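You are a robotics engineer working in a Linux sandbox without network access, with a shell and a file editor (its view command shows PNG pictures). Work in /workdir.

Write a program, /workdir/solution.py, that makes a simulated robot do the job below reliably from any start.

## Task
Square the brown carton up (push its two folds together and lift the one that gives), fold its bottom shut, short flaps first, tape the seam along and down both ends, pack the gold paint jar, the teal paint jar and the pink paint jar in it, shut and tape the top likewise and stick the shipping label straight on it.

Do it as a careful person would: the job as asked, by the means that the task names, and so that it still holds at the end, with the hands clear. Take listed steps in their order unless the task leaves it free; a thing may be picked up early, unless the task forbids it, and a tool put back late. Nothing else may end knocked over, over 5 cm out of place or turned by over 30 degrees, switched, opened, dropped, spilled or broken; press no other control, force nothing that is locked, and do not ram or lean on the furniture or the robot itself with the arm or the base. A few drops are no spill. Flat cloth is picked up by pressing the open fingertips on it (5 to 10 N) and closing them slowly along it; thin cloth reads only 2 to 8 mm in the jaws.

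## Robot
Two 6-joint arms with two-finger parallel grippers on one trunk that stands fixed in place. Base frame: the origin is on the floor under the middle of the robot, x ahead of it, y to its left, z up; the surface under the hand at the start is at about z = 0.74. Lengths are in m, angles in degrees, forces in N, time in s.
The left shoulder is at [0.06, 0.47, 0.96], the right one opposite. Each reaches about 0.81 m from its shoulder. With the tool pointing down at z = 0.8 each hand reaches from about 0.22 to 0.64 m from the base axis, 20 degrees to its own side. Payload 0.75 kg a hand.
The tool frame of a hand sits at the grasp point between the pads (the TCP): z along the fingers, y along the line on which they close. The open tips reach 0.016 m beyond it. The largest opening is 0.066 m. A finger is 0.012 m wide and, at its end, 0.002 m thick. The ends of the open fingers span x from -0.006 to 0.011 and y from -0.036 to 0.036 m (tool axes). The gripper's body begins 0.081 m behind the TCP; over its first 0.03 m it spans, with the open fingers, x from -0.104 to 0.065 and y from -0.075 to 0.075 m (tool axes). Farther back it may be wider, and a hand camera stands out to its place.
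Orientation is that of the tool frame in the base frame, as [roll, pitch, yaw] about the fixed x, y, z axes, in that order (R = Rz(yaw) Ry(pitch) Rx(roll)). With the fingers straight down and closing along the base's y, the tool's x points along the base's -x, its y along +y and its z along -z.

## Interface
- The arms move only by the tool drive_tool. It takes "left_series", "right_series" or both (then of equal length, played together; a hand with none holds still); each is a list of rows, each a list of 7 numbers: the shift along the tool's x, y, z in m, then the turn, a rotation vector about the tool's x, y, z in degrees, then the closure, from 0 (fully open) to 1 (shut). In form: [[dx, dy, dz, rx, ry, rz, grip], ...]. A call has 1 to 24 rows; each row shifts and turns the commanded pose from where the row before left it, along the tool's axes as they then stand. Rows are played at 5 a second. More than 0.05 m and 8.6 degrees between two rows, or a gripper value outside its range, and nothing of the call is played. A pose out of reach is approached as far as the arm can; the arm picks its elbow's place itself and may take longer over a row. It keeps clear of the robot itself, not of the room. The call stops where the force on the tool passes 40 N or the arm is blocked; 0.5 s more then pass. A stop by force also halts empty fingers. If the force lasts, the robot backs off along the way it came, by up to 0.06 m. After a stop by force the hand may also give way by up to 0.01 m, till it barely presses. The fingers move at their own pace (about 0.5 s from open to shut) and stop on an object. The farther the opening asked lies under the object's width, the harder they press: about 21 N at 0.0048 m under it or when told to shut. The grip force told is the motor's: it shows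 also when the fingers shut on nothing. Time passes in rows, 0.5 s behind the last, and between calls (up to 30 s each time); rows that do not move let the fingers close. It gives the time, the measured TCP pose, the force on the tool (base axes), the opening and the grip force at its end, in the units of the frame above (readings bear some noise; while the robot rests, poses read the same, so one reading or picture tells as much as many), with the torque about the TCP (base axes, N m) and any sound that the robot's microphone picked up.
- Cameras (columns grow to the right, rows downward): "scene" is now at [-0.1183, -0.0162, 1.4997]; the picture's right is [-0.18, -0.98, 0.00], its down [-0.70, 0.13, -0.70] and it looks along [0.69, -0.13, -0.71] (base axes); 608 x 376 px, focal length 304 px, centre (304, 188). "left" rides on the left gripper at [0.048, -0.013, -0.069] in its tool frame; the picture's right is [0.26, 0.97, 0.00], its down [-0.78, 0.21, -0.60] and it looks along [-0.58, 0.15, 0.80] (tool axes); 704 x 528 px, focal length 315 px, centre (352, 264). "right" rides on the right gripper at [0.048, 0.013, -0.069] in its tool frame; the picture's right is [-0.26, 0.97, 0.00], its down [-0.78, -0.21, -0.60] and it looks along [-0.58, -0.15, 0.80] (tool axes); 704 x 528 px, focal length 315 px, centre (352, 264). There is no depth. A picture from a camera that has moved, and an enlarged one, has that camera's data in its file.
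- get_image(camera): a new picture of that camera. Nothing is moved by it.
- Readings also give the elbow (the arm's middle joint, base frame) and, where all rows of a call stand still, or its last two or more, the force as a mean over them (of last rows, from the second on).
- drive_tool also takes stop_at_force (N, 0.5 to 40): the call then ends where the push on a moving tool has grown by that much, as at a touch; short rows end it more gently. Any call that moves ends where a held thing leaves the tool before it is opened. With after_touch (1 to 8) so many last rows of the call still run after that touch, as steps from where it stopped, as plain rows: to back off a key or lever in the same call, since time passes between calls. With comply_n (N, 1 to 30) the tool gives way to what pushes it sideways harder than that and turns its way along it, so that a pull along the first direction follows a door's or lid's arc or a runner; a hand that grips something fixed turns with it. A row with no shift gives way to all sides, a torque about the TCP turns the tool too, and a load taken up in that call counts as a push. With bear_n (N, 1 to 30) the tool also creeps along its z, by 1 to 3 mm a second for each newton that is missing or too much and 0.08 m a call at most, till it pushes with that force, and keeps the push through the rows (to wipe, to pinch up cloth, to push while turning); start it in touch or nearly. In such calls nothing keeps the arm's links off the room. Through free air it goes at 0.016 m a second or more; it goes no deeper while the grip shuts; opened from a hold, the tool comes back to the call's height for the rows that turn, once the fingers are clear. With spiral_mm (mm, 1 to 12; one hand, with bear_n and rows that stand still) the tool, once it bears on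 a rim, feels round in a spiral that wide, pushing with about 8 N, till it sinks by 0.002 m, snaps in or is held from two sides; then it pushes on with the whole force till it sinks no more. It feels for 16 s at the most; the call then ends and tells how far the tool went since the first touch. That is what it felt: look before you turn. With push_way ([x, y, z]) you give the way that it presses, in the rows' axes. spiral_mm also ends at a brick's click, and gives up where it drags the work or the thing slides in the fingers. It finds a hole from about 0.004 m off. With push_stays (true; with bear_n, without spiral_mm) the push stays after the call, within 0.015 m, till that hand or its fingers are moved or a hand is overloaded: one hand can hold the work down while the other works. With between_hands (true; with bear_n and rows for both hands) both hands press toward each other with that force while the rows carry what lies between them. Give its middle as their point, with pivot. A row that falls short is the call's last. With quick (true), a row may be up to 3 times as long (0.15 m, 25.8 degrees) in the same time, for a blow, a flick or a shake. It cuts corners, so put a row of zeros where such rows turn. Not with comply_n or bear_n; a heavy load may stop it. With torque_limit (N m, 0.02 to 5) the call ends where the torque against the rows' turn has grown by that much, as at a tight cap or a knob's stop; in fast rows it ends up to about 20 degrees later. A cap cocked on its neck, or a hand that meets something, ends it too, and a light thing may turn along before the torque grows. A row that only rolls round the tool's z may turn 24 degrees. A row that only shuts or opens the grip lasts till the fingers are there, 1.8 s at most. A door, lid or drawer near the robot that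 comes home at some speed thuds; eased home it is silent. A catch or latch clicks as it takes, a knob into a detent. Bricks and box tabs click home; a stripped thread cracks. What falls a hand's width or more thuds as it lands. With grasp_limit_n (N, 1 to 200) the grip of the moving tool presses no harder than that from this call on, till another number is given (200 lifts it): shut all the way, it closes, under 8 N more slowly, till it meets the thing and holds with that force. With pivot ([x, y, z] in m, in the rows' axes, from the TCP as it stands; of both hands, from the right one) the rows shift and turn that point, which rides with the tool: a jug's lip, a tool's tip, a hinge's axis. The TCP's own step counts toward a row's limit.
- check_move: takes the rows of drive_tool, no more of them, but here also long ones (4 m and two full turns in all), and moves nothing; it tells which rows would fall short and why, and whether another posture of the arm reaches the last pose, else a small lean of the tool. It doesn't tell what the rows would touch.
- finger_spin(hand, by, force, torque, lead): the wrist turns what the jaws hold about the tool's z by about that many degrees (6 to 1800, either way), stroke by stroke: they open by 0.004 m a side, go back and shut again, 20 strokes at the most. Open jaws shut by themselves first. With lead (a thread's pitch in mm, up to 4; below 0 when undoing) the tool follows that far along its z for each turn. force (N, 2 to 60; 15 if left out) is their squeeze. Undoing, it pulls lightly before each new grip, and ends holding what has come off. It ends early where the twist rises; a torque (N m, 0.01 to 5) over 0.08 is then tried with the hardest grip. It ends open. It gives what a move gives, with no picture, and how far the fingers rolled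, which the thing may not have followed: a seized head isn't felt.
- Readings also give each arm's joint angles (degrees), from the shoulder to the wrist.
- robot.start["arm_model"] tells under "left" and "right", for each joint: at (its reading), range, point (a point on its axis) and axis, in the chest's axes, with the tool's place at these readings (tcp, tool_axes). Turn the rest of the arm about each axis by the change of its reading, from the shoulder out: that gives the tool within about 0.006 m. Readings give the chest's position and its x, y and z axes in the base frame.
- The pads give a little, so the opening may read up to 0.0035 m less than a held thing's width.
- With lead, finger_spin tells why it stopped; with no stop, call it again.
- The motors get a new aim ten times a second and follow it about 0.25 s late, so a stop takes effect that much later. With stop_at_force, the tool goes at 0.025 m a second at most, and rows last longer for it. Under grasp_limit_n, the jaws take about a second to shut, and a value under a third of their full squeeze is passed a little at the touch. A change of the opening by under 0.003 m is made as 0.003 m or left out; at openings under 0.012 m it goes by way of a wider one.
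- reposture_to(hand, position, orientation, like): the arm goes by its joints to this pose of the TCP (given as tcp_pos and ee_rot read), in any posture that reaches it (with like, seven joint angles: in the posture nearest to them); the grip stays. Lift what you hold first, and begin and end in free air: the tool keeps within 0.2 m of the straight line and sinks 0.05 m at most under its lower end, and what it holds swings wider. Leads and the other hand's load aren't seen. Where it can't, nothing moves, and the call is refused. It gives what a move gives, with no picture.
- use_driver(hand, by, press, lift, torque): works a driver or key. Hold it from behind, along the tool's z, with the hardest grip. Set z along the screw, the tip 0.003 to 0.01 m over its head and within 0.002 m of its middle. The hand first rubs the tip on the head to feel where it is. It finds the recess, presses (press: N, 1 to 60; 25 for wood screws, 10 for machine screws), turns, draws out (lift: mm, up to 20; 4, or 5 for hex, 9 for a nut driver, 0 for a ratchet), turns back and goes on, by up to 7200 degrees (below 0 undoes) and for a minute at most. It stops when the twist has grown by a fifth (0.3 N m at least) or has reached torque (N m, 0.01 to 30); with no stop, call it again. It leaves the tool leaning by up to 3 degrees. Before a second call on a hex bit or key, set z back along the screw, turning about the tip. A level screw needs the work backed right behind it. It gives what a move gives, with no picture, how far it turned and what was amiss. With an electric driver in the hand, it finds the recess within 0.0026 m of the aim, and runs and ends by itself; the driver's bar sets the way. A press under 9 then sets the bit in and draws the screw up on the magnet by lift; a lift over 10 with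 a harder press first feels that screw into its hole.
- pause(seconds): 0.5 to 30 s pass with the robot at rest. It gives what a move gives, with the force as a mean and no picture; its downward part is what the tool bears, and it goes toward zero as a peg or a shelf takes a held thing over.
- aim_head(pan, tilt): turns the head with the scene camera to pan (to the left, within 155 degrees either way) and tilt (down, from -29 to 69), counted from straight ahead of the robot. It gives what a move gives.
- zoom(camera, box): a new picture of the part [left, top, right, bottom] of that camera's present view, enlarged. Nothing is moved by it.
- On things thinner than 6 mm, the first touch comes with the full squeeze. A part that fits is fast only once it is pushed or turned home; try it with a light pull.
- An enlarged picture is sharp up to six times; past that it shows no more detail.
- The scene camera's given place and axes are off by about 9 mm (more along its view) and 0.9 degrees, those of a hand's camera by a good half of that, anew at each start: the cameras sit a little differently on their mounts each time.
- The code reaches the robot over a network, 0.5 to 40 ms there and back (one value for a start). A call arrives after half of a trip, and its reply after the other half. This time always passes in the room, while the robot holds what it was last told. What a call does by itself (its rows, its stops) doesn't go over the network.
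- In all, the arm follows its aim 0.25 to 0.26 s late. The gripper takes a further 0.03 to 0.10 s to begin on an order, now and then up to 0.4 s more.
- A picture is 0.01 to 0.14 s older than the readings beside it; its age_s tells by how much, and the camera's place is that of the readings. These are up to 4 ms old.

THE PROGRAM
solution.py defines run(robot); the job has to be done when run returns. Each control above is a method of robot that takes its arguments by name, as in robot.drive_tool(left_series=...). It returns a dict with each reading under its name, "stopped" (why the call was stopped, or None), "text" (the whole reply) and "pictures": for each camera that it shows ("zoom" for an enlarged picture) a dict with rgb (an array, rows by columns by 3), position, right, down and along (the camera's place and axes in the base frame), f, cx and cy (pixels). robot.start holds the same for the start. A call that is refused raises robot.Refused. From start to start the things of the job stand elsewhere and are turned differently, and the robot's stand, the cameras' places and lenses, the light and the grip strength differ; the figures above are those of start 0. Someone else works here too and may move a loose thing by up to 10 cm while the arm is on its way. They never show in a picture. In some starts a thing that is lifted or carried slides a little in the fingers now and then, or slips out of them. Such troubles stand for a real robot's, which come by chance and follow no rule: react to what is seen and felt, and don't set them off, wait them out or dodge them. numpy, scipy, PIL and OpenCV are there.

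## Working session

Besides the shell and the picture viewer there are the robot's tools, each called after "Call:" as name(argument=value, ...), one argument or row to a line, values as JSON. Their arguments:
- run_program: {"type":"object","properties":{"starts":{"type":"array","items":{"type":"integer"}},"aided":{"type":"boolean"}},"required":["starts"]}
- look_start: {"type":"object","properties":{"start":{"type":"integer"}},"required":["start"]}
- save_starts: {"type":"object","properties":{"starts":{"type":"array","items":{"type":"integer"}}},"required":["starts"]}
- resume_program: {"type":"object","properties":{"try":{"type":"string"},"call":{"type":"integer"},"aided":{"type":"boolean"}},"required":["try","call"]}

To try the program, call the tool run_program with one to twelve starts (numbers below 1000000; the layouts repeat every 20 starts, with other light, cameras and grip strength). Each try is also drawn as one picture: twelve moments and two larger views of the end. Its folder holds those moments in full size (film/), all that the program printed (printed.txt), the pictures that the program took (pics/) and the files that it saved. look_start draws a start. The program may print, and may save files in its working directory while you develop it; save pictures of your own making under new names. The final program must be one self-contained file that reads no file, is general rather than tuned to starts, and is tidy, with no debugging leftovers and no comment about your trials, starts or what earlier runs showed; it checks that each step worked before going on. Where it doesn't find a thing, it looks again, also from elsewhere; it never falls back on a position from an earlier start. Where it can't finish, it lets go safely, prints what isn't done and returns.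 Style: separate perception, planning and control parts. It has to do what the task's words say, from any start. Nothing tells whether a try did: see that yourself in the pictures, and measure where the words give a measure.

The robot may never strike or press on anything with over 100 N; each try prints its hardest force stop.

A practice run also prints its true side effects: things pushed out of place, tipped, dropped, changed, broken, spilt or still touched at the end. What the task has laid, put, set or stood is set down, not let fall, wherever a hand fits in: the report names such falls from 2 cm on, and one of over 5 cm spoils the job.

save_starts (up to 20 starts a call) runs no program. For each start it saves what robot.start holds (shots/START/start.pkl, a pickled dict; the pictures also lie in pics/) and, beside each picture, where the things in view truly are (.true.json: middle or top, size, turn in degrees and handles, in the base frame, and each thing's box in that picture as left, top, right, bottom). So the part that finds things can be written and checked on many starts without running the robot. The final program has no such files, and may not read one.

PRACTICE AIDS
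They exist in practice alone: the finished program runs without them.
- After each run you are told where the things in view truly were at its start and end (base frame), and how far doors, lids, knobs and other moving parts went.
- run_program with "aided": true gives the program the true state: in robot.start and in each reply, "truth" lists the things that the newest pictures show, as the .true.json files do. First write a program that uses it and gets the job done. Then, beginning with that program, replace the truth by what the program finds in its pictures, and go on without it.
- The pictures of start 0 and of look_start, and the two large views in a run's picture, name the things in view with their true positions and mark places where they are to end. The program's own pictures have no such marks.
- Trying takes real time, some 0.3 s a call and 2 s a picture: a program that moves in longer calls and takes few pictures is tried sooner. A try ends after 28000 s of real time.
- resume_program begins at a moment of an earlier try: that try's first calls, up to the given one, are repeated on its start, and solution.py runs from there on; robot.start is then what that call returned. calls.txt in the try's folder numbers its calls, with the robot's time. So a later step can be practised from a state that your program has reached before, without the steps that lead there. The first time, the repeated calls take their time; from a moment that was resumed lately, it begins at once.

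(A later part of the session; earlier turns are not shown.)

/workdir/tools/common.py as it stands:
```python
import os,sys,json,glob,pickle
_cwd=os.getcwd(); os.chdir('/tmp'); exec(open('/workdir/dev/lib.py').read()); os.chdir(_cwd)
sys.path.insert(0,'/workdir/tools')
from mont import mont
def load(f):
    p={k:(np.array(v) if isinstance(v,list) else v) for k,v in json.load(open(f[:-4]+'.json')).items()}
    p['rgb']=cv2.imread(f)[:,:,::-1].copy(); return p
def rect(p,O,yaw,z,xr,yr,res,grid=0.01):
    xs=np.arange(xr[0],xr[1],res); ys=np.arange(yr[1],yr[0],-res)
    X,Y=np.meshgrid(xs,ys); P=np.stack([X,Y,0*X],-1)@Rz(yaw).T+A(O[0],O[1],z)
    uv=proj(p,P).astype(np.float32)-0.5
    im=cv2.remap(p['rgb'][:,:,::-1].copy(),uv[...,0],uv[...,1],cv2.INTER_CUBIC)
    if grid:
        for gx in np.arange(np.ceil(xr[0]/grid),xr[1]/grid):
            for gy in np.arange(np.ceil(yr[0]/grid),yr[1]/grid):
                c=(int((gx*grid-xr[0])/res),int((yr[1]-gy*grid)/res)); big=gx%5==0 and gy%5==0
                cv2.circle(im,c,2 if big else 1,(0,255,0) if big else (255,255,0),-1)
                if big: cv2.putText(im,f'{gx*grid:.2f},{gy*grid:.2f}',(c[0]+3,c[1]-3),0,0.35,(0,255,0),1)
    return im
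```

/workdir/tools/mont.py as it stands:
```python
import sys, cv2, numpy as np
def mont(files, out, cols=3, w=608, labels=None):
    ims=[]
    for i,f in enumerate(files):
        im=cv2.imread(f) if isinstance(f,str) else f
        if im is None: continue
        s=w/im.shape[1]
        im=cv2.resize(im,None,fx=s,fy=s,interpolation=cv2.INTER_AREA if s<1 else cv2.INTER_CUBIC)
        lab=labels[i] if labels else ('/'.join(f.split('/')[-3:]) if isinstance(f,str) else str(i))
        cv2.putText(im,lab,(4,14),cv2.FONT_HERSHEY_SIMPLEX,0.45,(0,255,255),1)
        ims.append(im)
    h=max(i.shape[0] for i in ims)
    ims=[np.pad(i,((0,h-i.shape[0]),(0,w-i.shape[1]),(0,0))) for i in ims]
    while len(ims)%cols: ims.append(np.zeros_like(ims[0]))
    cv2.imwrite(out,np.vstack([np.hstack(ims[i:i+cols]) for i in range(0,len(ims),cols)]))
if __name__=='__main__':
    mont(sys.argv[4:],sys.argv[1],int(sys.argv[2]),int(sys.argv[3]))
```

```bash
cd /workdir; cat dev/common.py; cat dev/opening.py
```

```text
TABLE=0.74
DOWN=axes((0,0,-1),y=(0,1,0))
def flat_frame(d):
    t=d.spy.T['brown carton']; return Pose((*t['centre'][:2],TABLE),rz(t['yaw']+90))
def lean(side,tilt): return axes((0,-side*sin(tilt),-cos(tilt)),x=(-1,0,0))
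def feel_table(c,poses):
    z={}
    for dz in (.004,0,-.004,-.008,-.012,-.016,-.02):
        W={h:P.shifted(0,0,dz) for h,P in poses.items() if h not in z}
        if not W: break
        c.move(**W,step=.005)
        for h in W:
            if c.pose(h).p[2]-c.want(h).p[2]>.0032: z[h]=c.pose(h).p[2]-poses[h].p[2]
    return z
def aimed(azimuth,tilt): return rz(azimuth)@ry(-tilt)@DOWN
def move_jar(d,name,xy,hand='left',az=None,tilt=0):
    c=d.c; p=np.array(d.spy.T[name+' paint jar']['centre']); p[2]=.785; q=vec(*xy,.786)
    a=lambda p:atan(*(p-shoulder(hand))[1::-1]) if az is None else az
    P,Q=Pose(p,aimed(a(p),tilt)),Pose(q,aimed(a(q),tilt))
    c.move(**{hand:[OPEN,P.shifted(0,0,.09),P,SHUT,P.shifted(0,0,.09),Q.shifted(0,0,.09),Q,OPEN,Q.shifted(0,0,.1)]})
    log('jar',name,d.spy.T[name+' paint jar'])
def truth_carton(d,fresh=True):
    """carton frame K (u to the left wall, v front->back, w bottom->top), fold angle"""
    T={n[13:]:t for n,t in (d.spy.fresh if fresh else d.spy.T).items() if n.startswith('brown carton') and 'inside' not in n}
    th=[t['now'] if n!='back wall' else 180-t['now'] for n,t in T.items() if n.endswith('wall')]; th=th[0] if th else d.v.get('theta',90)
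    s=.15*vec(-cos(th),sin(th),0); n=vec(sin(th),cos(th),0); h=.00175
    mid={'front':-s/2-(0,h,0),'back':s/2+(0,h,0),'left':vec(.11,0,0)+h*n,'right':vec(-.11,0,0)-h*n}; a=[]; b=[]
    for name,t in T.items():
        w=name.split()
        if not w: a.append(mid['front']); b.append(t['centre'])
        elif w[-1]=='wall': a.append(mid[w[0]]); b.append(t['centre'])
        elif w[-1]=='flap': a.append(mid[w[0]]+vec(0,0,(.048 if w[0] in('front','back') else .044)*(1 if w[1]=='top' else -1))); b.append(t['pivot'])
    a,b=np.array(a),np.array(b); R=Rotation.align_vectors(b-b.mean(0),a-a.mean(0))[0].as_matrix(); K=Pose(b.mean(0)-R@a.mean(0),R)
    d.v['theta']=th
    return K,th,np.abs(K@a-b).max()
def show(d,tag=''):
    K,th,res=truth_carton(d); d.spy.carton(f'{tag} K={K.p} u={np.round(K.R[:,0],2)} w={np.round(K.R[:,2],2)} res={res:.4f} |'); return K
def fresh_dev(robot,shut=HANDS,aim=(-5,50)):
    d=Dev(robot)
    for h in shut: d.c.arms[h].grip=SHUT
    d.aim(*aim); return d
def go(c,hand,pose,path=()):
    log('rooms',hand,[round(joint_room(hand,pose,*path,flipped=f)) for f in (False,True)],np.round(posture_for(hand,pose,*path))); c.reposture(hand,pose,*path)
def hug(d,K,K2,half,squeeze=.008,beta=42,top=.16,centre=(0,0,0),axis=0,tag='hug'):
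    """carry the carton from K to K2 between the open fingertips"""
    c=d.c; a=np.eye(3)[axis]*np.sign(K.R[1,axis]); dirn=unit(-K.R[2]-K2.R[2]); dirn=unit(dirn-a*(a@dirn))
    def hand(h,C,gap,up=0):
        s=SIDE[h]; R=axes(-s*a*cos(beta)+dirn*sin(beta),x=dirn+s*a)
        return (C@Pose(vec(*centre)+s*a*(half+gap)-R@(-.006,0,.016),R)).shifted(0,0,up)
    mid=[K.toward(K2,t) for t in np.linspace(0,1,7)]
    path=[K.shifted(0,0,.02)]+[Pose((*P.p[:2],TABLE+.02+np.abs(P.R[2])@(.1135,.0785,.123)),P.R) for P in mid[1:-1]]+[K2.shifted(0,0,.02),K2]
    for h in HANDS: go(c,h,hand(h,K,.04,.1),[hand(h,C,0) for C in path])
    show(d,'above'); c.move(**{h:[OPEN,hand(h,K,.04)] for h in HANDS}); show(d,'gap 40'); c.move(**{h:hand(h,K,.015) for h in HANDS}); c.settle(*HANDS); show(d,'gap 15'); d.zoom(K.p,.25)
    for g in (0,-squeeze/2,-squeeze):
        c.move(**{h:hand(h,K,g) for h in HANDS},step=.005); show(d,f'{tag} gap {g}')
    d.zoom(K.p,.25)
    for i,C in enumerate(path):
        c.move(**{h:hand(h,C,-squeeze) for h in HANDS},step=.012,swing=5); K_=show(d,f'{tag} {i}'); log('      off',np.round((K_.p-C.p)*1000),np.round(turn_of(K_.R@C.R.T)))
        if norm(turn_of(K_.R@C.R.T))>25: d.zoom(K.p,.25); raise Trouble('lost')
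    c.move(**{h:[hand(h,K2,0),hand(h,K2,.04)] for h in HANDS},step=.008); show(d,f'RES {tag} released')
    c.move(**{h:hand(h,K2,.05,.12) for h in HANDS})
def flap_grip(h,C,back=0,out=0,phi=42,end=-1,deep=.018):
    """pinch on the short flap at the carton's end (-1 bottom), coming from the side that is up while it lies"""
    sg=np.sign(C.R[1,0]); side=sg*SIDE[h]; z=vec(0,-sin(phi),-end*cos(phi))
    return C@Pose((side*.1117,0,end*.044),turn((0,end*side*out,0)))@Pose(vec(0,0,end*(.075-deep))-back*z,axes(z,y=(sg,0,0)))
def park(c,h):
    p=c.want(h)
    c.move(**{h:Pose((*p.p[:2],max(p.p[2],1.02)),p.R)}); c.reposture(h,Pose((.33,SIDE[h]*.3,1.05),DOWN))
def tumble_pinch(d,K,K2,out=25):
    c=d.c
    mid=[K.toward(K2,t) for t in np.linspace(0,1,7)]
    path=[Pose((*P.p[:2],TABLE+.024+np.abs(P.R[2])@(.1135,.0785,.123)),P.R) for P in mid[1:]]+[K2.shifted(0,0,.008)]
    for h in HANDS: go(c,h,flap_grip(h,K,.08,8),[flap_grip(h,C,0,out) for C in [K]+path])
    c.move(**{h:[OPEN,flap_grip(h,K,.04,8)] for h in HANDS}); c.settle(*HANDS)
    c.move(**{h:flap_grip(h,K,0,8) for h in HANDS},step=.01); show(d,'in')
    c.move(**{h:[closure(.02),flap_grip(h,K,0,out)] for h in HANDS},step=.006); show(d,'splayed')
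    c.move(left=SHUT,right=SHUT); show(d,'shut')
    for i,C in enumerate(path):
        c.move(**{h:flap_grip(h,C,0,out) for h in HANDS},step=.012,swing=5); K_=show(d,f'tumble {i}'); log('      off',np.round((K_.p-C.p)*1000),np.round(turn_of(K_.R@C.R.T)))
        if norm(turn_of(K_.R@C.R.T))>25: d.zoom(K.p,.25); raise Trouble('lost')
    d.zoom(K2.p,.25)
    c.move(left=OPEN,right=OPEN); show(d,'RES open')
    c.move(**{h:[flap_grip(h,K2,0,10),flap_grip(h,K2,.06,10)] for h in HANDS},step=.015)
def rim_frame(K,end=-1,near=0):
    """origin: middle of the rim, x along the seam (the way nearest to the azimuth given), z up"""
    x=K.R[:,0]*np.sign(K.R[:,0]@rz(near)[:,0]); return Pose(K@(0,0,end*.048),axes(end*K.R[:,2],x=x))
def long_grip(h,U,out=0,back=0,along=0,phi=0,deep=.02,shear=0,tilt=None):
    s=SIDE[h]; z=vec(sin(phi),0,-cos(phi)); tilt=out if tilt is None else tilt
    edge=Pose((along+s*.075*sin(shear),s*(.075*cos(shear)+.0017),0),rx(-s*out))@Pose((0,0,.075),rx(-s*(tilt-out)))
    return U@edge@Pose(vec(0,0,-deep)-back*z,axes(z,y=(0,1,0)))
def take_long(d,h,U,out,tilt,path=(),**k):
    c=d.c; G=lambda o,back=0:long_grip(h,U,o,back,tilt=tilt,**k)
    go(c,h,G(out,.065),path); c.move(**{h:[OPEN,G(out,.045)]}); c.settle(h); c.move(**{h:[G(out),SHUT]},step=.01); show(d,f'{h} pinched w={c.opening(h)}')
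def shear_of(d,U):
    K,th,_=truth_carton(d); return (th-90)*np.sign(K.R[:,0]@U.R[:,0])*np.sign(K.R[:,1]@U.R[:,1])
def short_tip(U,e,a,r,y=.025,tilt=15,h='right',up=0):
    s=SIDE[h]; R=axes((.33,-s*sin(tilt),-cos(tilt)),y=(0,1,0)); t=.0035+.006*abs(cos(min(a,90)))
    return U@tip_at((e*(.11-r*sin(a)+t*cos(a)),-s*y,-.004+r*cos(a)+t*sin(a)+up),R)
def end_frame(V,e,shear=0):
    """frame on the hinge of a short flap: y outward, z up; V: rim frame whose y is normal to the short walls"""
    return V@Pose((e*.11*sin(shear),e*(.11*cos(shear)+.0017),-.004),np.eye(3) if e>0 else rz(180))
def wall_frame(d,end=-1):
    K,th,_=truth_carton(d); n=K.R@vec(sin(th),cos(th),0); n*=np.sign(n[1]); u=K.R[:,0]*np.sign(K.R[:,0]@n)
    V=Pose(K@(0,0,end*.048),axes(UP,y=n)); return V,atan(u@V.R[:,0],u@V.R[:,1])
def edge_grip(E,e,out=0,back=0,tilt=None,deep=.02):
    tilt=out if tilt is None else tilt
    return E@Pose((0,0,0),rx(-out))@Pose((0,0,.075),rx(out-tilt))@Pose((0,0,back-deep),axes(-UP,y=(0,e,0)))
def push_tip(E,e,a,r,tilt=25,up=0):
    R=axes((0,-sin(tilt),-cos(tilt)),x=(0,-1,0)); t=.0035+.006*cos(min(a,90))
    return E@Pose(vec(0,-.0017-r*sin(a)+t*cos(a),r*cos(a)+t*sin(a)+up)-R@(0,0,.016),R)
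def side_frame(U,s): return U@Pose((0,s*.0767,0),np.eye(3) if s>0 else rz(180))
def crimp_pose(E,e,y,z,tilt=12,v=.018):
    """E: hinge frame (y outward); the D405 side (+x of the rim frame) is raised"""
    R=axes((e*sin(tilt),0,-cos(tilt)),y=(0,e,0)); return E@tip_at((e*v,y,z),R)
def hold_pose(U,u,z,tilt=35,v=0):
    return tip_at(U@(u,v,z),aimed(U.yaw-35,tilt))
GRIP_IN_GUN=Pose((-.2015,.0315,-.008),axes((sin(30),0,-cos(30)),y=(0,1,0)))
def gun_frame(d):
    g=d.spy.T['red tape gun']; return Pose(g['centre'],rz(g['yaw']))@Pose((.1415,-.0505,0))
G0=np.column_stack([(0,0,-1),(1,0,0),(0,-1,0)])
def gun_at(U,u,z,lean,v=0): return U@Pose((u,v,z),ry(-lean)@G0)@GRIP_IN_GUN
def show_gun(d,U):
    g=d.spy.fresh.get('red tape gun'); log('      gun',g and {k:v for k,v in g.items() if k not in('name','box')})
def eased(h,P,limit=.585):
    tip=P@FINGERTIP; axis=unit(np.cross(-P.R[:,2],shoulder(h)-tip))
    for t in range(0,50):
        Q=tip_at(tip,turn(t*axis)@P.R)
        if norm(Q@(0,0,-HAND)-shoulder(h))<limit: break
    return Q

def gun_hover(P): return Pose(P.p+(0,0,.06),P.R@ry(-7)) if (P.R@ry(-7))[2,2]>P.R[2,2] else Pose(P.p+(0,0,.06),P.R@ry(7))
def take_gun(d):
    c=d.c; d.aim(-55,50); P=gun_frame(d)@GRIP_IN_GUN; d.v['P']=(P.p,P.R); H=gun_hover(P)
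    go(c,'right',P.shifted(0,0,.22)); c.move(right=OPEN); go(c,'right',H,[P]); c.move(right=H.toward(P,.15)); c.settle('right'); c.move(right=[P,SHUT,SHUT],step=.015)
    c.move(right=H.shifted(0,0,.02),step=.02); show_gun(d,None); c.glide('right',P.shifted(0,0,.25)); show_gun(d,None); log(c.reading['right_joint angles'])
def gun_tell(d,tag):
    show(d,tag); g=d.spy.fresh.get('red tape gun'); log('   >>',[t for n,t in d.spy.fresh.items() if 'tape' in n and 'gun' not in n], g and [g[k] for k in('centre','yaw','tilt','handles')])
PITCH=35
GRIP_IN_GUN=Pose((-.197,.0315,-.006),axes((sin(PITCH),0,-cos(PITCH)),y=(0,-1,0)))
def gun_plan(G):
    p=G@GRIP_IN_GUN.p; az=atan(*(p-shoulder('right'))[1::-1]); yaw=max(G.yaw,az+16)
    def at(a,dyaw=0,up=0):
        R=rz(yaw+dyaw)@ry(a); foot=R@(vec(.012,.0315,-.029)-GRIP_IN_GUN.p)
        return Pose((*p[:2],TABLE-foot[2]+up),R@GRIP_IN_GUN.R)
    down=[at(0,up=.065),at(0)]
    rise=[at(a,a*.5,-.002) for a in (10,20,30,40,50,58)]
    return down,rise,[at(58,29,.1)]+[at(58,t,.16) for t in (60,90,120,150)]
def take_gun(d):
    c=d.c; d.aim(-55,50); G=gun_frame(d); d.v['G']=(G.p,G.R); down,rise,spin=gun_plan(G)
    go(c,'right',Pose(down[0].p+(0,0,.16),aimed(0,10))); c.move(right=OPEN); c.glide('right',down[0].shifted(0,0,.04),*down,*rise); log('   >>',c.reading['right_joint angles'])
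    c.move(right=down[0].toward(down[1],.15)); c.settle('right'); c.move(right=[down[1],SHUT,SHUT],step=.015); gun_tell(d,'gripped'); d.zoom(G.p-(.12,0,0),.2)
    c.move(right=rise[:3],step=.015); gun_tell(d,'30'); c.move(right=rise[3:],step=.015); gun_tell(d,'58'); d.zoom(G.p-(.12,0,-.05),.2)
    c.move(right=spin,step=.025,swing=7); gun_tell(d,'spun')
def gun_tell(d,tag):
    g=d.spy.fresh.get('red tape gun')
    if not g: return log('   >>',tag,'no gun')
    Gm=d.c.pose('right')@GRIP_IN_GUN.inverse(); I=Gm.inverse(); a,b=I@g['centre'],I@g['handles'][0]; e=a-b
    log('   >>',tag,'gun in hand: handle off',np.round((b-(-.2345,.0335,0))*1000),'pitch',round(atan(-e[2],e[0]),1),'pry',round(atan(e[1],e[0])-10.4,1))

def true_grip(d):
    g=d.spy.fresh['red tape gun']; Gm=d.c.pose('right')@GRIP_IN_GUN.inverse(); I=Gm.inverse(); a,b=I@g['centre'],I@g['handles'][0]; e=a-b
    R=ry(atan(-e[2],e[0]))@rz(atan(e[1],norm(e[::2]))-10); return Pose((a+b)/2-R@(-.188,.042,0),R).inverse()@GRIP_IN_GUN
def gun_at(U,u,z,lean,v=0,grip=GRIP_IN_GUN,yaw=0): return U@Pose((u,v,z),rz(yaw)@ry(-lean)@G0)@grip
def roller_true(d,U):
    if 'red tape gun' not in d.spy.fresh: return
    G=U.inverse()@d.c.pose('right')@true_grip(d).inverse(); n=G.R[:,0]; return f"roller {np.round(G.p*1000)} lean {atan(n[0],-n[2]):.0f} side {atan(n[1],norm(n[::2])):.0f}"
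def grip_at(p,x=-.197,z=-.006): return Pose((x,.0315,z),axes((sin(p),0,-cos(p)),y=(0,-1,0)))
GRIP_IN_GUN=grip_at(61)
def gun_plan(G):
    g=grip_at(35); p=G@g.p; az=atan(*(p-shoulder('right'))[1::-1]); yaw=max(G.yaw,az+16)
    def at(a,dyaw=0,up=0,tool=None):
        R=rz(yaw+dyaw)@ry(a); foot=R@(vec(.012,.0315,-.029)-g.p)
        return Pose((*p[:2],TABLE-foot[2]+up),rz(yaw+dyaw)@ry(a-26 if tool is None else tool)@g.R)
    return [at(0,up=.065,tool=0),at(0,tool=0)],[at(a,a*.5,tool=0) for a in (10,20,30,34)],[at(50,35,.05),at(65,70,.1),at(65,100,.14),at(65,130,.14)]
def take_gun(d):
    c=d.c; d.aim(-55,50); G=gun_frame(d); d.v['G']=(G.p,G.R); down,rise,spin=gun_plan(G); d.aim(-25,50)
    go(c,'right',Pose(down[0].p+(0,0,.16),aimed(0,10))); c.move(right=OPEN); c.glide('right',down[0].shifted(0,0,.04),*down,*rise)
    c.move(right=down[0].toward(down[1],.15)); c.settle('right'); c.move(right=[down[1],SHUT,SHUT],step=.015); c.move(right=[SHUT,SHUT],grasp_limit_n=9); gun_tell(d,'gripped')
    c.move(right=rise[:2],step=.015); gun_tell(d,'20'); c.move(right=rise[2:],step=.015); gun_tell(d,'34'); d.zoom(G.p-(.12,0,-.07),.2)
    c.move(right=[SHUT,SHUT],grasp_limit_n=200); c.move(right=spin,step=.025,swing=7); gun_tell(d,'spun')
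def fold_longs(d,U,u0=-.045):
    c=d.c; RL=aimed(U.yaw-12,32)
    def L(a,r=.052,up=0):
        t=.0035+.002*cos(min(a,90))+(.075-r)*.4*max(0,cos(min(a*1.6,90)))
        return tip_at(side_frame(U@Pose((u0,0,0)),1)@(0,-.0017-r*sin(a)+t*cos(a),r*cos(a)+t*sin(a)+up),RL)
    def T(a,r=.045,tilt=45,u=u0+.016,**k): return flap_tip(side_frame(U@Pose((u,0,0)),-1),a,r,tilt=tilt,**k)
    go(c,'left',L(-30,.07,up=.03),[L(90)]); go(c,'right',T(-30,.07,up=.03),[T(90)])
    c.move(left=[SHUT,L(-22,.055)],right=[SHUT,T(-25,.055)]); c.settle(*HANDS)
    lead=lambda P,a:P.shifted(U.R@vec(0,-.008*cos(a),-.005*sin(a)))
    for As in ((0,15,30,45,60),(75,90)):
        c.move(left=[lead(L(a),a) for a in As],right=[T(a) for a in As],step=.006); show(d,f'flap {As}')
    c.move(left=L(90,up=-.008),right=T(90,up=-.012),step=.006); show(d,'pressed')
    H=lambda v,z,u=u0:tip_at(U@(u,v,z),RL)
    c.move(left=[closure(.02),H(.018,-.004),closure(.04),H(.008,-.004),closure(.05),H(0,-.004)],step=.006); show(d,'left over seam')
    c.move(left=Pose((*c.pose('left').p[:2],H(0,-.013).p[2]),RL),step=.006); d.zoom(U.p,.22)
    c.move(right=[T(90,up=.01),T(30,.07,up=.03),T(0,.1,up=.06)]); return show(d,'RES left holds')

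def flap_tip(E,a,r,tilt=45,up=0):
    """closed fingers, closing axis upright, behind the flap"""
    R=axes((0,-sin(tilt),-cos(tilt)),x=(1,0,0)); t=.0035+.002*cos(min(a,90))
    return E@tip_at(vec(0,-.0017-r*sin(a)+t*cos(a),r*cos(a)+t*sin(a)+up),R)
def gun_plan(G,x0=-.22,p1=72):
    g=grip_at(35,x0); p=G@g.p; az=atan(*(p-shoulder('right'))[1::-1]); yaw=max(G.yaw,az+16)
    def at(a,dyaw=0,up=0):
        R=rz(yaw+dyaw)@ry(a); foot=R@(vec(.012,.0315,-.029)-g.p)
        return Pose((*p[:2],TABLE-foot[2]+up),rz(yaw+dyaw)@ry(max(0,a-(p1-35)))@g.R)
    return [at(0,up=.065),at(0)],[at(a,a*.5) for a in (10,20,30,p1-35)],[at(50,25,-.004),at(58,29,-.004)],[at(65,45,.05),at(70,70,.08),at(70,100,.1),at(70,130,.1)]
def take_gun(d,x0=-.22,p1=72):
    c=d.c; d.aim(-55,50); G=gun_frame(d); d.v['G']=(G.p,G.R); down,rise,stand,spin=gun_plan(G,x0,p1); d.aim(-30,50)
    go(c,'right',Pose(down[0].p+(0,0,.16),aimed(0,10))); c.move(right=OPEN); c.glide('right',down[0].shifted(0,0,.04),*down,*rise,*stand)
    c.move(right=down[0].toward(down[1],.15)); c.settle('right'); c.move(right=[down[1],SHUT,SHUT],step=.015); c.move(right=[SHUT,SHUT],grasp_limit_n=9); gun_tell(d,'gripped')
    c.move(right=rise[:2],step=.015); gun_tell(d,'20'); c.move(right=rise[2:],step=.015); gun_tell(d,'pivoted'); d.zoom(G.p-(.12,0,-.07),.2)
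    c.move(right=[SHUT,SHUT],grasp_limit_n=200); c.move(right=stand,step=.015); gun_tell(d,'stands'); c.move(right=spin,step=.025,swing=7); gun_tell(d,'spun')
GRIP_IN_GUN=grip_at(49)
def fold_longs(d,U,u0=-.045):
    c=d.c; RL=eased('left',tip_at(U@(u0,0,-.013),aimed(U.yaw-22,30)),.575).R
    def L(a,r=.052,up=0):
        t=.0035+.002*cos(min(a,90))+(.075-r)*.4*max(0,cos(min(a*1.6,90)))
        return tip_at(side_frame(U@Pose((u0,0,0)),1)@(0,-.0017-r*sin(a)+t*cos(a),r*cos(a)+t*sin(a)+up),RL)
    def T(a,r=.045,tilt=45,u=u0+.016,**k): return flap_tip(side_frame(U@Pose((u,0,0)),-1),a,r,tilt=tilt,**k)
    go(c,'left',L(-30,.07,up=.03),[L(90)]); go(c,'right',T(-30,.07,up=.03),[T(90)])
    c.move(left=[SHUT,L(-22,.055)],right=[SHUT,T(-25,.055)]); c.settle(*HANDS)
    lead=lambda P,a:P.shifted(U.R@vec(0,-.008*cos(a),-.005*sin(a)))
    for As in ((0,15,30,45,60),(75,90)):
        c.move(left=[lead(L(a),a) for a in As],right=[T(a) for a in As],step=.006); show(d,f'flap {As}')
    c.move(left=L(90,up=-.008),right=T(90,up=-.012),step=.006); show(d,'pressed')
    H=lambda v,z,u=u0:tip_at(U@(u,v,z),RL)
    c.move(left=[closure(.02),H(.018,-.004),closure(.04),H(.008,-.004),closure(.05),H(0,-.004)],step=.006); show(d,'left over seam')
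    c.move(left=Pose((*c.pose('left').p[:2],H(0,-.013).p[2]),RL),step=.006); d.zoom(U.p,.22)
    c.move(right=[T(90,up=.01),T(30,.07,up=.03),T(0,.1,up=.06)]); return show(d,'RES left holds')
def gun_plan(G):
    g=grip_at(35); p=G@g.p; az=atan(*(p-shoulder('right'))[1::-1]); yaw=max(G.yaw,az+16)
    def at(a,dyaw=0,up=0,tool=None):
        R=rz(yaw+dyaw)@ry(a); foot=R@(vec(.012,.0315,-.029)-g.p)
        return Pose((*p[:2],TABLE-foot[2]+up),rz(yaw+dyaw)@ry(a-26 if tool is None else tool)@g.R)
    return [at(0,up=.065,tool=0),at(0,tool=0)],[at(a,a*.5,tool=0) for a in (10,20,30,34)],[at(50,35,.05),at(65,70,.1),at(65,100,.14),at(65,130,.14)]
def gun_back(d):
    c=d.c; G=Pose(*d.v['G']); down,rise,spin=gun_plan(G); way=spin[::-1]+[rise[-1],down[1].shifted(0,0,.07)]
    c.glide('right',way[0],*way[1:],down[1]); c.move(right=way[1:],step=.025,swing=7); d.aim(-55,50); gun_tell(d,'over place')
    c.move(right=down[1].shifted(0,0,.002),step=.008); d.zoom(G.p-(.12,0,0),.2); log('   >>',d.spy.fresh.get('red tape gun')); c.move(right=[OPEN,down[0],down[0].shifted(0,0,.1)],step=.015); log('   >>',d.spy.fresh.get('red tape gun'),G@(-.1415,.0505,0),G.yaw)
def hug_pose(h,C,a,dirn,half,gap,beta=42,centre=(0,0,0)):
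    s=SIDE[h]; R=axes(-s*a*cos(beta)+dirn*sin(beta),x=-(dirn+s*a)*HUGX)
    return C@Pose(vec(*centre)+s*a*(half+gap)-R@(.011 if HUGX>0 else -.006,0,.016),R)
HUGX=-1
def hug(d,K,K2,squeeze=.008,beta=42,centre=(0,0,0),tag='hug',opening=.066,dirn=None):
    c=d.c; a=vec(1,0,0)*np.sign(K.R[1,0]); dirn=unit(-K.R[2]-K2.R[2]) if dirn is None else dirn; dirn=unit(dirn-a*(a@dirn))
    hand=lambda h,C,gap,up=0:hug_pose(h,C,a,dirn,.1135,gap,beta,centre).shifted(0,0,up)
    corners=np.array([(0,v,w) for v in(-.08,.08) for w in(-.052,.123)])
    on=lambda P,up:Pose((*P.p[:2],TABLE+up-(corners@P.R[2]).min()),P.R)
    path=[on(K.toward(K2,t),.022) for t in np.linspace(0,1,7)]+[on(K2,.006)]
    for h in HANDS: go(c,h,hand(h,K,.04,.08),[hand(h,C,0) for C in path])
    c.move(**{h:[closure(opening),hand(h,K,.04),hand(h,K,.018)] for h in HANDS}); c.settle(*HANDS); show(d,'gap 18')
    for g in (0,-squeeze):
        c.move(**{h:hand(h,K,g) for h in HANDS},step=.005); show(d,f'{tag} gap {g}')
    d.zoom(K.p,.25)
    for i,C in enumerate(path):
        c.move(**{h:hand(h,C,-squeeze) for h in HANDS},step=.012,swing=5)
        if not c.reading['text']: continue
        K_=show(d,f'{tag} {i}'); log('   >>   off',np.round((K_.p-C.p)*1000),np.round(turn_of(K_.R@C.R.T)))
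        if norm(turn_of(K_.R@C.R.T))>25: d.zoom(K.p,.25); raise Trouble('lost')
    d.zoom(K.p,.25); c.move(**{h:[hand(h,C,0),hand(h,C,.04)] for h in HANDS},step=.008); show(d,f'RES {tag} released')
    c.move(**{h:hand(h,C,.05,.1) for h in HANDS}); return on(K2,0)
def jar_axes(U,sign,tilt): return U.R@axes((0,sign*sin(tilt),-cos(tilt)),x=(0,-sign,0))
def pack(d,name,sign,tilt,spots,az=0):
    c=d.c; K=show(d,name); U=rim_frame(K,end=1,near=-90); R=jar_axes(U,sign,tilt); p=np.array(d.spy.T[name+' paint jar']['centre']); p[2]=.801
    P=Pose(p,rz(az)@R); at=lambda uv,z:Pose((*(U@(*uv,0))[:2],z),R)
    go(c,'left',P.shifted(0,0,.12),[P,P.shifted(0,0,.2),at(spots[0],1.0),at(spots[-1],.81)]); c.move(left=[OPEN,P.shifted(0,0,.04)]); c.settle('left'); c.move(left=[P,SHUT,SHUT],step=.015); log('   >> width',c.opening('left'))
    c.move(left=[P.shifted(0,0,.2),at(spots[0],1.0)]); c.settle('left'); d.pic('left')
    def tell(tag):
        j=d.spy.fresh.get(name+' paint jar'); log('   >>',tag,j and (np.round((U.inverse()@j['centre'])*1000),j['centre'][2],j['tilt']))
    tell('over'); c.move(left=at(spots[0],.84),step=.02); tell('in'); c.move(left=[at(s,.815) for s in spots],step=.006); tell('there'); show(d); d.zoom(U.p,.2)
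    c.move(left=at(spots[-1],.803),step=.004); tell('down'); c.move(left=[closure(.058),at(spots[-1],.84),at(spots[0],.86),at(spots[0],.96)],step=.015); tell('released')
def v_frame(U): return U@Pose((0,0,0),rz(90))
def carry(d,U,U2,lift=.004):
    c=d.c; G=lambda h,U,out,back=0,tilt=None:edge_grip(end_frame(v_frame(U),SIDE[h]),SIDE[h],out,back,tilt)
    way=[U.toward(U2,t) for t in np.linspace(0,1,5)]
    for h in HANDS: go(c,h,G(h,U,2,.06,10),[G(h,W,10) for W in way])
    c.move(**{h:[OPEN,G(h,U,2,.045,10)] for h in HANDS}); c.settle(*HANDS); c.move(**{h:[G(h,U,2,0,10),SHUT] for h in HANDS},step=.01); show(d,'pinched')
    c.move(**{h:[G(h,W.shifted(0,0,lift),8) for W in way]+[G(h,U2,4)] for h in HANDS},step=.012,swing=4); show(d,'carried')
    c.move(**{h:[OPEN,G(h,U2,4,.06,12)] for h in HANDS},step=.012); return show(d,'RES released')
def shorts(d,U):
    c=d.c; V=v_frame(U); T=lambda h,a,r=.052,**k:push_tip(end_frame(V,SIDE[h]),SIDE[h],a,r,**k)
    for h in HANDS: go(c,h,T(h,-30,.07,up=.04),[T(h,95)])
    c.move(**{h:[closure(.05),T(h,-25,.06)] for h in HANDS}); c.settle(*HANDS)
    c.move(**{h:[T(h,a) for a in (-5,15,30,45,60,75,90,97)] for h in HANDS},step=.008); show(d,'pushed')
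    c.move(**{h:[T(h,a) for a in (80,60,40)]+[T(h,20,.06,up=.05)] for h in HANDS},step=.012); show(d,'RES back')
    C=lambda h,y,z:crimp_pose(end_frame(V,SIDE[h]),SIDE[h],y,z)
    for h in HANDS: go(c,h,C(h,-.014,.075),[C(h,0,-.025)])
    c.move(**{h:[OPEN,C(h,-.014,.055)] for h in HANDS}); c.settle(*HANDS)
    c.move(**{h:C(h,-.016,-.025) for h in HANDS},step=.008); show(d,'down'); d.zoom(V.p,.22)
    c.move(**{h:[closure(.04),C(h,-.008,-.025),closure(.025),C(h,-.004,-.025),SHUT] for h in HANDS},step=.008); show(d,f'shut {c.opening("left")} {c.opening("right")}')
    c.move(**{h:[closure(.03),C(h,-.01,-.025),OPEN,C(h,-.016,-.025),C(h,-.016,.02),C(h,-.016,.09)] for h in HANDS},step=.008); K=show(d,'RES up'); d.zoom(V.p,.22); return K
def jars_tell(d,U):
    for n in ('pink','teal','gold'): j=d.spy.T[n+' paint jar']; log('   >>',n,np.round((U.inverse()@j['centre'])*1000),j['tilt'])
def crimp_pose(E,e,y,z,tilt=12,v=.018):
    return E@tip_at((-v,y,z),axes((-sin(tilt),0,-cos(tilt)),x=(1,0,0)))
def flap_tip(E,a,r,tilt=45,up=0):
    """closed fingers, closing axis upright, behind the flap"""
    R=rz(28)@axes((0,-sin(tilt-4),-cos(tilt-4)),x=(1,0,0)); t=.0035+.004*cos(min(a,90))
    return E@tip_at(vec(0,-.0017-r*sin(a)+t*cos(a),r*cos(a)+t*sin(a)+up),R)
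def take_gun(d):
    c=d.c; d.aim(-55,50); G=gun_frame(d); d.v.setdefault('G',(G.p,G.R)); down,rise,spin=gun_plan(G); d.aim(-25,50)
    go(c,'right',Pose(down[0].p+(0,0,.16),aimed(0,10))); c.move(right=OPEN); c.glide('right',down[0].shifted(0,0,.04),*down,*rise)
    c.move(right=down[0].toward(down[1],.15)); c.settle('right'); c.move(right=[down[1],SHUT,SHUT],step=.015)
    c.move(right=rise,step=.015); gun_tell(d,'34'); c.move(right=spin,step=.025,swing=7); gun_tell(d,'spun')
def tape(d,U):
    c=d.c; real=c.reading['text']; g=grip_at(49)
    def tell(n,tag): log('   >>',tag,roller_true(d,U),c.opening('right'),c.sounds[n:]); return len(c.sounds)-n
    def to(*pts,step=.005,z=None,**k):
        n=len(c.sounds); c.move(right=[gun_at(U,*p,grip=g) for p in pts],step=step,swing=3,**k)
        if z is not None: d.zoom(U@(z,0,.0),.14)
        return tell(n,np.round(pts[-1],3))
    c.glide('right',gun_at(U,.17,.03,-10,grip=g),gun_at(U,.15,-.02,-30,grip=g)); d.aim(-15,45); c.settle('right')
    if real: g=true_grip(d); log('   >> grip',np.round(g.p,4),np.round(turn_of(grip_at(49).R.T@g.R)))
    to((.15,-.025,-25),step=.02)
    for u in (.125,.116,.110,.104,.098,.092,.086):
        if to((u,-.025,-25)): break
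    d.pic('left'); to((u,-.01,-25),(.125,0,-25),(.125,.035,-20),(.11,.035,-5),(.105,.035,8),step=.01)
    if real: g=true_grip(d); log('   >> grip',np.round(g.p,4),np.round(turn_of(grip_at(49).R.T@g.R)))
    to((.1,.025,8),(.1,-.004,8)); to((.045,-.004,8))
    RS=U.R@rx(-45)@aimed(0,10); S=lambda z,u=.0,v=.05:tip_at(U@(u,v,z),RS)
    L=c.want('left'); c.move(left=[L.shifted(0,0,.03),SHUT,S(.04,-.04,.08),S(.025,0,.08)],step=.015); show(d,'left up')
    to((-.03,-.004,8)); c.move(left=[S(.02),S(-.010)],step=.006); show(d,'left down')
    to((-.095,-.004,8),z=-.04); show(d)
    to((-.1,.025,8),(-.12,.028,25),(-.138,.025,50),(-.135,.015,68),(-.125,-.004,68),step=.008)
    for u,z,l in ((-.105,.0,70),(-.095,.006,72),(-.085,.012,74),(-.075,.018,76),(-.068,.022,77)):
        if to((u,z,l,(l-70)*.002)): break
    to((u,z-.02,l,(l-70)*.002),z=-.2)
    to((-.13,.0,68),(-.15,.04,40),(-.16,.06,15),step=.01); show(d); to((-.1,.1,0),(.06,.12,-10),step=.02,z=-.0)
    L=c.want('left'); c.move(left=[L.shifted(0,0,.03),L.shifted(0,.15,.1)])
def label_frame(d):
    t=d.spy.T['shipping label']; return Pose(t['centre'],rz(t['yaw']+90))
def label_grip(L,az=0,tilt=15,x=-.043,y=0,flip=1,back=0,up=0):
    R=rz(az)@ry(tilt)@axes((1,0,0),y=(0,0,flip)); return L@Pose(vec(x,y,up)-R@(.002,0,.016+back),R)
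def label_tell(d,tag): t=d.spy.fresh.get('shipping label'); log('   >>',tag,t and [t[k] for k in('centre','yaw','tilt','foot_top_z')],d.c.opening('left'))
def open_tube(d,tl=36,tr=33):
    c=d.c; F=flat_frame(d); RL,RR=lean(1,tl),lean(-1,tr); x0=-.005
    L=lambda y,z:F@tip_at((x0,y,z),RL); R=lambda y,z:F@tip_at((x0,y,z),RR)
    c.reposture('left',L(.128,.06)); c.reposture('right',R(-.278,.06))
    c.move(left=[SHUT,L(.128,.04),L(.128,.016)],right=[SHUT,R(-.278,.04),R(-.278,.016)])
    z=feel_table(c,{'left':L(.128,0.008),'right':R(-.278,0.008)}); zl,zr=z['left']+.008,z['right']+.008
    tips=lambda:[F.inverse()@(c.pose(h)@FINGERTIP)-(0,0,z) for h,z in (('left',zl),('right',zr))]
    span=lambda:norm(np.subtract(*tips()))
    push=lambda:-(F.R.T@c.reading['right_ft_force'])[1]
    def note(tag): a,b=tips(); d.spy.carton(f'{tag} L={a[1:]} R={b[1:]} dist={norm(a-b):.4f} push={push():.0f}')
    c.move(left=L(.128,zl+.001),right=R(-.278,zr+.008),step=.005)
    c.move(left=L(.11,zl-.0005),step=.005)
    bias=0; y=-.262
    for h,limit in ((.007,22),(.0083,22),(.0058,22),(.0075,28),(.009,28),(.006,28)):
        for k in range(4):
            c.move(right=[R(y-.012,zr+h+bias+.004),R(y-.012,zr+h+bias)],step=.005)
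            c.move(right=R(y+.006,zr+h+bias),step=.005); note(f'RES touch {h}')
            err=tips()[1][2]-h
            if abs(err)<.0005: break
            bias-=.7*err
        z0=zr+h+bias; flat=span(); yy=y+.01
        c.move(right=R(yy,z0+.015),step=.005)
        while push()<limit-2 and yy<y+.05:
            yy+=np.clip((limit-push())/2000,.002,.006); c.move(right=R(yy,z0+.015),step=.004); note('RES push')
        flat=span(); lead=yy-y
        arc=lambda th,push,inward=0:R(y+.15-(.15-inward)*cos(th)+push,z0+(.15-inward)*sin(th))
        c.move(right=[arc(14,lead-.001),arc(23,lead-.006)],step=.008); note(f'RES arc 23 gain={flat-span():.4f}')
        if flat-span()>.003: break
        c.move(right=[arc(14,lead-.006),arc(4,.004),R(y-.012,z0+.004)],step=.008); note('RES down')
    else: raise Trouble('no give')
    c.move(right=[arc(32,.5*lead),arc(45,.007),arc(58,.005,.002)],step=.008); note('arc 58')
    for th,inw in ((66,.005),(74,.008),(83,.009)):
        c.move(right=arc(th,.004,inw),step=.008); note(f'arc {th}')
    c.move(right=[arc(th,.002,.005) for th in (75,67,59,51,43)]+[arc(35,-.006,.003)],step=.006); note('RES released')
    c.move(left=[L(.135,zl+.004),L(.15,zl+.03),L(.24,.2)],right=[arc(35,-.05),arc(35,-.08).shifted(0,0,.12)],step=.02); note('RES away')
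```

```bash
cd /workdir; cat dev/x.py; echo ------; sed -n '/^def run/,$p' runs/034_start10/solution.py; echo -----; python3 - <<'E'
import re
s=open('/workdir/runs/034_start10/solution.py').read()
i=s.rfind('def open_tube'); print(s[i:i+4000])
E
```

```text
def run(robot):
    d=Dev(robot); c=d.c
    for h in HANDS:
        c.reposture(h,Pose((.27,SIDE[h]*.68,1.1),rz(SIDE[h]*45)@DOWN))
    P={}
    for a in ((-75,62),(75,62),(-30,52),(25,52),(0,52)):
        d.aim(*a); P[a]=d.view
    T=d.spy.T
    P['jars']=d.zoom(np.mean([T[n+' paint jar']['centre'] for n in ('gold','teal','pink')],0),.25)
    P['label']=d.zoom(T['shipping label']['centre'],.16)
    P['carton']=d.zoom(np.array(T['brown carton']['centre'])+(0,-.07,0),.3)
    d.aim(-30,52)
    if 'red tape gun' in T: P['gun']=d.zoom(T['red tape gun']['centre'],.25)
    c.call('aim_head',pan=0,tilt=-29); d.pic('scene')
    pickle.dump(dict(P=P,T=d.spy.T),open('survey.pkl','wb'))
------
def run(robot):
    d=Dev(robot,'/workdir/runs/026_start10/st_clear.pkl'); c=d.c
    d.aim(-5,50)
    open_tube(d); d.save('held')
-----
def open_tube(d,tl=36,tr=33):
    c=d.c; F=flat_frame(d); RL,RR=lean(1,tl),lean(-1,tr); x0=-.005
    L=lambda y,z:F@tip_at((x0,y,z),RL); R=lambda y,z:F@tip_at((x0,y,z),RR)
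    c.reposture('left',L(.128,.06)); c.reposture('right',R(-.278,.06))
    c.move(left=[SHUT,L(.128,.04),L(.128,.016)],right=[SHUT,R(-.278,.04),R(-.278,.016)])
    z=feel_table(c,{'left':L(.128,0.008),'right':R(-.278,0.008)}); zl,zr=z['left']+.008,z['right']+.008
    tips=lambda:[F.inverse()@(c.pose(h)@FINGERTIP)-(0,0,z) for h,z in (('left',zl),('right',zr))]
    span=lambda:norm(np.subtract(*tips()))
    push=lambda:-(F.R.T@c.reading['right_ft_force'])[1]
    def note(tag): a,b=tips(); d.spy.carton(f'{tag} L={a[1:]} R={b[1:]} dist={norm(a-b):.4f} push={push():.0f}')
    c.move(left=L(.128,zl+.001),right=R(-.278,zr+.008),step=.005)
    c.move(left=L(.11,zl-.0005),step=.005)
    bias=0; y=-.262
    for h,limit in ((.007,22),(.0083,22),(.0058,22),(.0075,28),(.009,28),(.006,28)):
        for k in range(4):
            c.move(right=[R(y-.012,zr+h+bias+.004),R(y-.012,zr+h+bias)],step=.005)
            c.move(right=R(y+.006,zr+h+bias),step=.005); note(f'RES touch {h}')
            err=tips()[1][2]-h
            if abs(err)<.0005: break
            bias-=.7*err
        z0=zr+h+bias; flat=span(); yy=y+.01
        c.move(right=R(yy,z0+.015),step=.005)
        while push()<limit-2 and yy<y+.05:
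            yy+=np.clip((limit-push())/2000,.002,.006); c.move(right=R(yy,z0+.015),step=.004); note('RES push')
        flat=span(); lead=yy-y
        arc=lambda th,push,inward=0:R(y+.15-(.15-inward)*cos(th)+push,z0+(.15-inward)*sin(th))
        c.move(right=[arc(14,lead-.001),arc(23,lead-.006)],step=.008); note(f'RES arc 23 gain={flat-span():.4f}')
        if flat-span()>.003: break
        c.move(right=[arc(14,lead-.006),arc(4,.004),R(y-.012,z0+.004)],step=.008); note('RES down')
    else: raise Trouble('no give')
    c.move(right=[arc(32,.5*lead),arc(45,.007),arc(58,.005,.002)],step=.008); note('arc 58')
    c.move(right=[arc(66,.003,.003),arc(74,.002,.003),arc(80,.002,.003)],step=.008); note('RES arc 80')
    stop=lambda th,s,tilt:F@tip_at((x0,.1115-s*cos(th)+.002*sin(th),zl+s*sin(th)),lean(1,tilt))
    for s,t in ((.015,42),(.035,50),(.06,58)):
        c.move(left=stop(80,s,t),step=.006); note(f'RES slide {s}'); show(d)
    d.zoom(F@(0,0,.08),.25)
    both=lambda ths:c.move(left=[stop(t,.06,58) for t in ths],right=[arc(t,.002,.004) for t in ths],step=.008)
    for top,hold in ((115,0),(115,30),(128,0),(136,0)):
        for th in (92,104,top):
            both([th]); note(f'RES both {th}')
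        if hold: c.call('pause',seconds=hold); note('RES held')
        if top==128: d.zoom(F@(0,0,.08),.25)
        both(list(np.arange(top-8,68,-8.))); note(f'RES back from {top}'); show(d)

def run(robot):
    d=Dev(robot,'/workdir/runs/026_start10/st_clear.pkl'); c=d.c
    d.aim(-5,50)
    open_tube(d); d.save('held')
```

```bash
cd /workdir; for r in 042 049 046; do echo "== $r"; sed -n '/^def run/,$p' runs/${r}_start10/solution.py; done; ls runs/042_start10 runs/086_start0
```

```text
== 042
def run(robot):
    d=Dev(robot,'/workdir/runs/036_start10/st_square.pkl'); c=d.c; d.spy.n=84
    park(c,'left'); park(c,'right')
    K=show(d,'start'); K2=Pose((.38,-.02,TABLE+.123),np.column_stack([(0,1,0),(1,0,0),(0,0,-1)]))
    tumble_pinch(d,K,K2); d.save('tumbled'); K=show(d,'RES upright'); d.zoom(K.p,.25)
    short_flaps(d,K,(95,)); d.save('short95'); d.zoom(K.p,.25)
== 049
def run(robot):
    d=Dev(robot,'/workdir/runs/042_start10/st_tumbled.pkl'); c=d.c
    park(c,'left'); park(c,'right')
    K=show(d,'start'); V,sh=wall_frame(d); V2=Pose((.39,0,V.p[2])); log('shear',sh)
    G=lambda h,V,sh,out,back=0,tilt=None:edge_grip(end_frame(V,SIDE[h],sh),SIDE[h],out,back,tilt)
    for h in HANDS: go(c,h,G(h,V,sh,7,.06,12))
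    c.move(**{h:[OPEN,G(h,V,sh,7,.045,12)] for h in HANDS}); c.settle(*HANDS); c.move(**{h:[G(h,V,sh,7,0,12),SHUT] for h in HANDS},step=.01); show(d,'pinched')
    c.move(**{h:G(h,V2,sh,12) for h in HANDS},step=.01); way=-np.sign(sh)
    for top in (50,):
        c.move(**{h:[G(h,V2,way*t,12) for t in np.linspace(0,top,5)] for h in HANDS},step=.01); show(d,f'shear {top}')
        c.move(**{h:[G(h,V2,way*t,12) for t in np.linspace(top,0,5)] for h in HANDS},step=.01); show(d,'back')
    c.move(**{h:[G(h,V2,0,0),OPEN,G(h,V2,0,0,.06,15)] for h in HANDS},step=.01); show(d,'RES released'); d.save('square')
    V,sh=wall_frame(d); log('shear',sh)
    T=lambda h,a,r=.052,**k:push_tip(end_frame(V,SIDE[h],sh),SIDE[h],a,r,**k)
    for h in HANDS: go(c,h,T(h,-30,.07,up=.05),[T(h,140)])
    c.move(**{h:[closure(.05),T(h,-25,.06)] for h in HANDS}); c.settle(*HANDS)
    for top in (95,140):
        for a in ((10,30,60) if top<100 else (110,125)): c.move(**{h:T(h,a) for h in HANDS},step=.008); show(d,f'flap {a}')
        c.move(**{h:[T(h,a) for a in (top-15,top)] for h in HANDS},step=.008); show(d,f'flap {top}'); d.zoom(V.p,.22)
        c.move(**{h:[T(h,a) for a in np.arange(top-15,30,-15)] for h in HANDS},step=.008); show(d,f'RES back from {top}'); d.save(f'short{top}')
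    c.move(**{h:T(h,0,.06,up=.06) for h in HANDS}); c.call('pause',seconds=10); show(d,'RES 10 s later'); d.zoom(V.p,.22); d.save('shorts')
== 046
def run(robot):
    d=Dev(robot,'/workdir/runs/042_start10/st_tumbled.pkl'); c=d.c
    park(c,'left'); park(c,'right')
    K=show(d,'start'); U=rim_frame(K,near=-90); U2=Pose((.38,-.03,U.p[2]),np.eye(3)); sh=shear_of(d,U)
    G=lambda h,U,out,back=0,sh=sh:long_grip(h,U,out,back,shear=sh)
    take_long(d,'right',U,0,15,[G('right',U.toward(U2,t),15) for t in (0,.5,1)],shear=sh)
    c.move(right=[G('right',U.toward(U2,t).shifted(0,0,.015),15) for t in np.linspace(0,1,7)]+[G('right',U2,15)],step=.015); K=show(d,'yawed')
    if abs(K.R[0,0])<.8 and robot.start["text"]: return
    c.move(right=G('right',U2,2),step=.01); K=show(d,'splayed'); d.zoom(K.p,.25)
    U=rim_frame(K) if abs(K.R[0,0])>.8 else U2; sh=shear_of(d,U)
    take_long(d,'left',U,0,25,shear=sh)
    c.move(**{h:G(h,U2,30,0,sh) for h in HANDS},step=.008); show(d,'both 30'); d.save('held')
    way=-np.sign(sh)
    for top in (20,35):
        c.move(**{h:[G(h,U2,30,0,way*t) for t in np.linspace(0,top,4)] for h in HANDS},step=.008); show(d,f'shear {top}')
        c.move(**{h:[G(h,U2,30,0,way*t) for t in np.linspace(top,0,4)] for h in HANDS},step=.008); show(d,f'back')
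        c.move(right=closure(.03)); show(d,'RES right open'); c.move(right=SHUT)
    c.move(right=[G('right',U2,t,0,0) for t in (45,60,75)],step=.01); show(d,'right 75'); c.call('pause',seconds=1); d.zoom(K.p,.25)
    c.move(right=[G('right',U2,t,0,0) for t in (60,45)]+[closure(.05),G('right',U2,45,.06,0)],step=.01); show(d,'RES right off'); d.zoom(K.p,.25); d.save('squared')
runs/042_start10:
calls.txt
film
film.png
log.txt
pics
printed.txt
solution.py
st_short95.pkl
st_tumbled.pkl

runs/086_start0:
calls.txt
film
film.png
log.txt
pics
printed.txt
solution.py
survey.pkl
```

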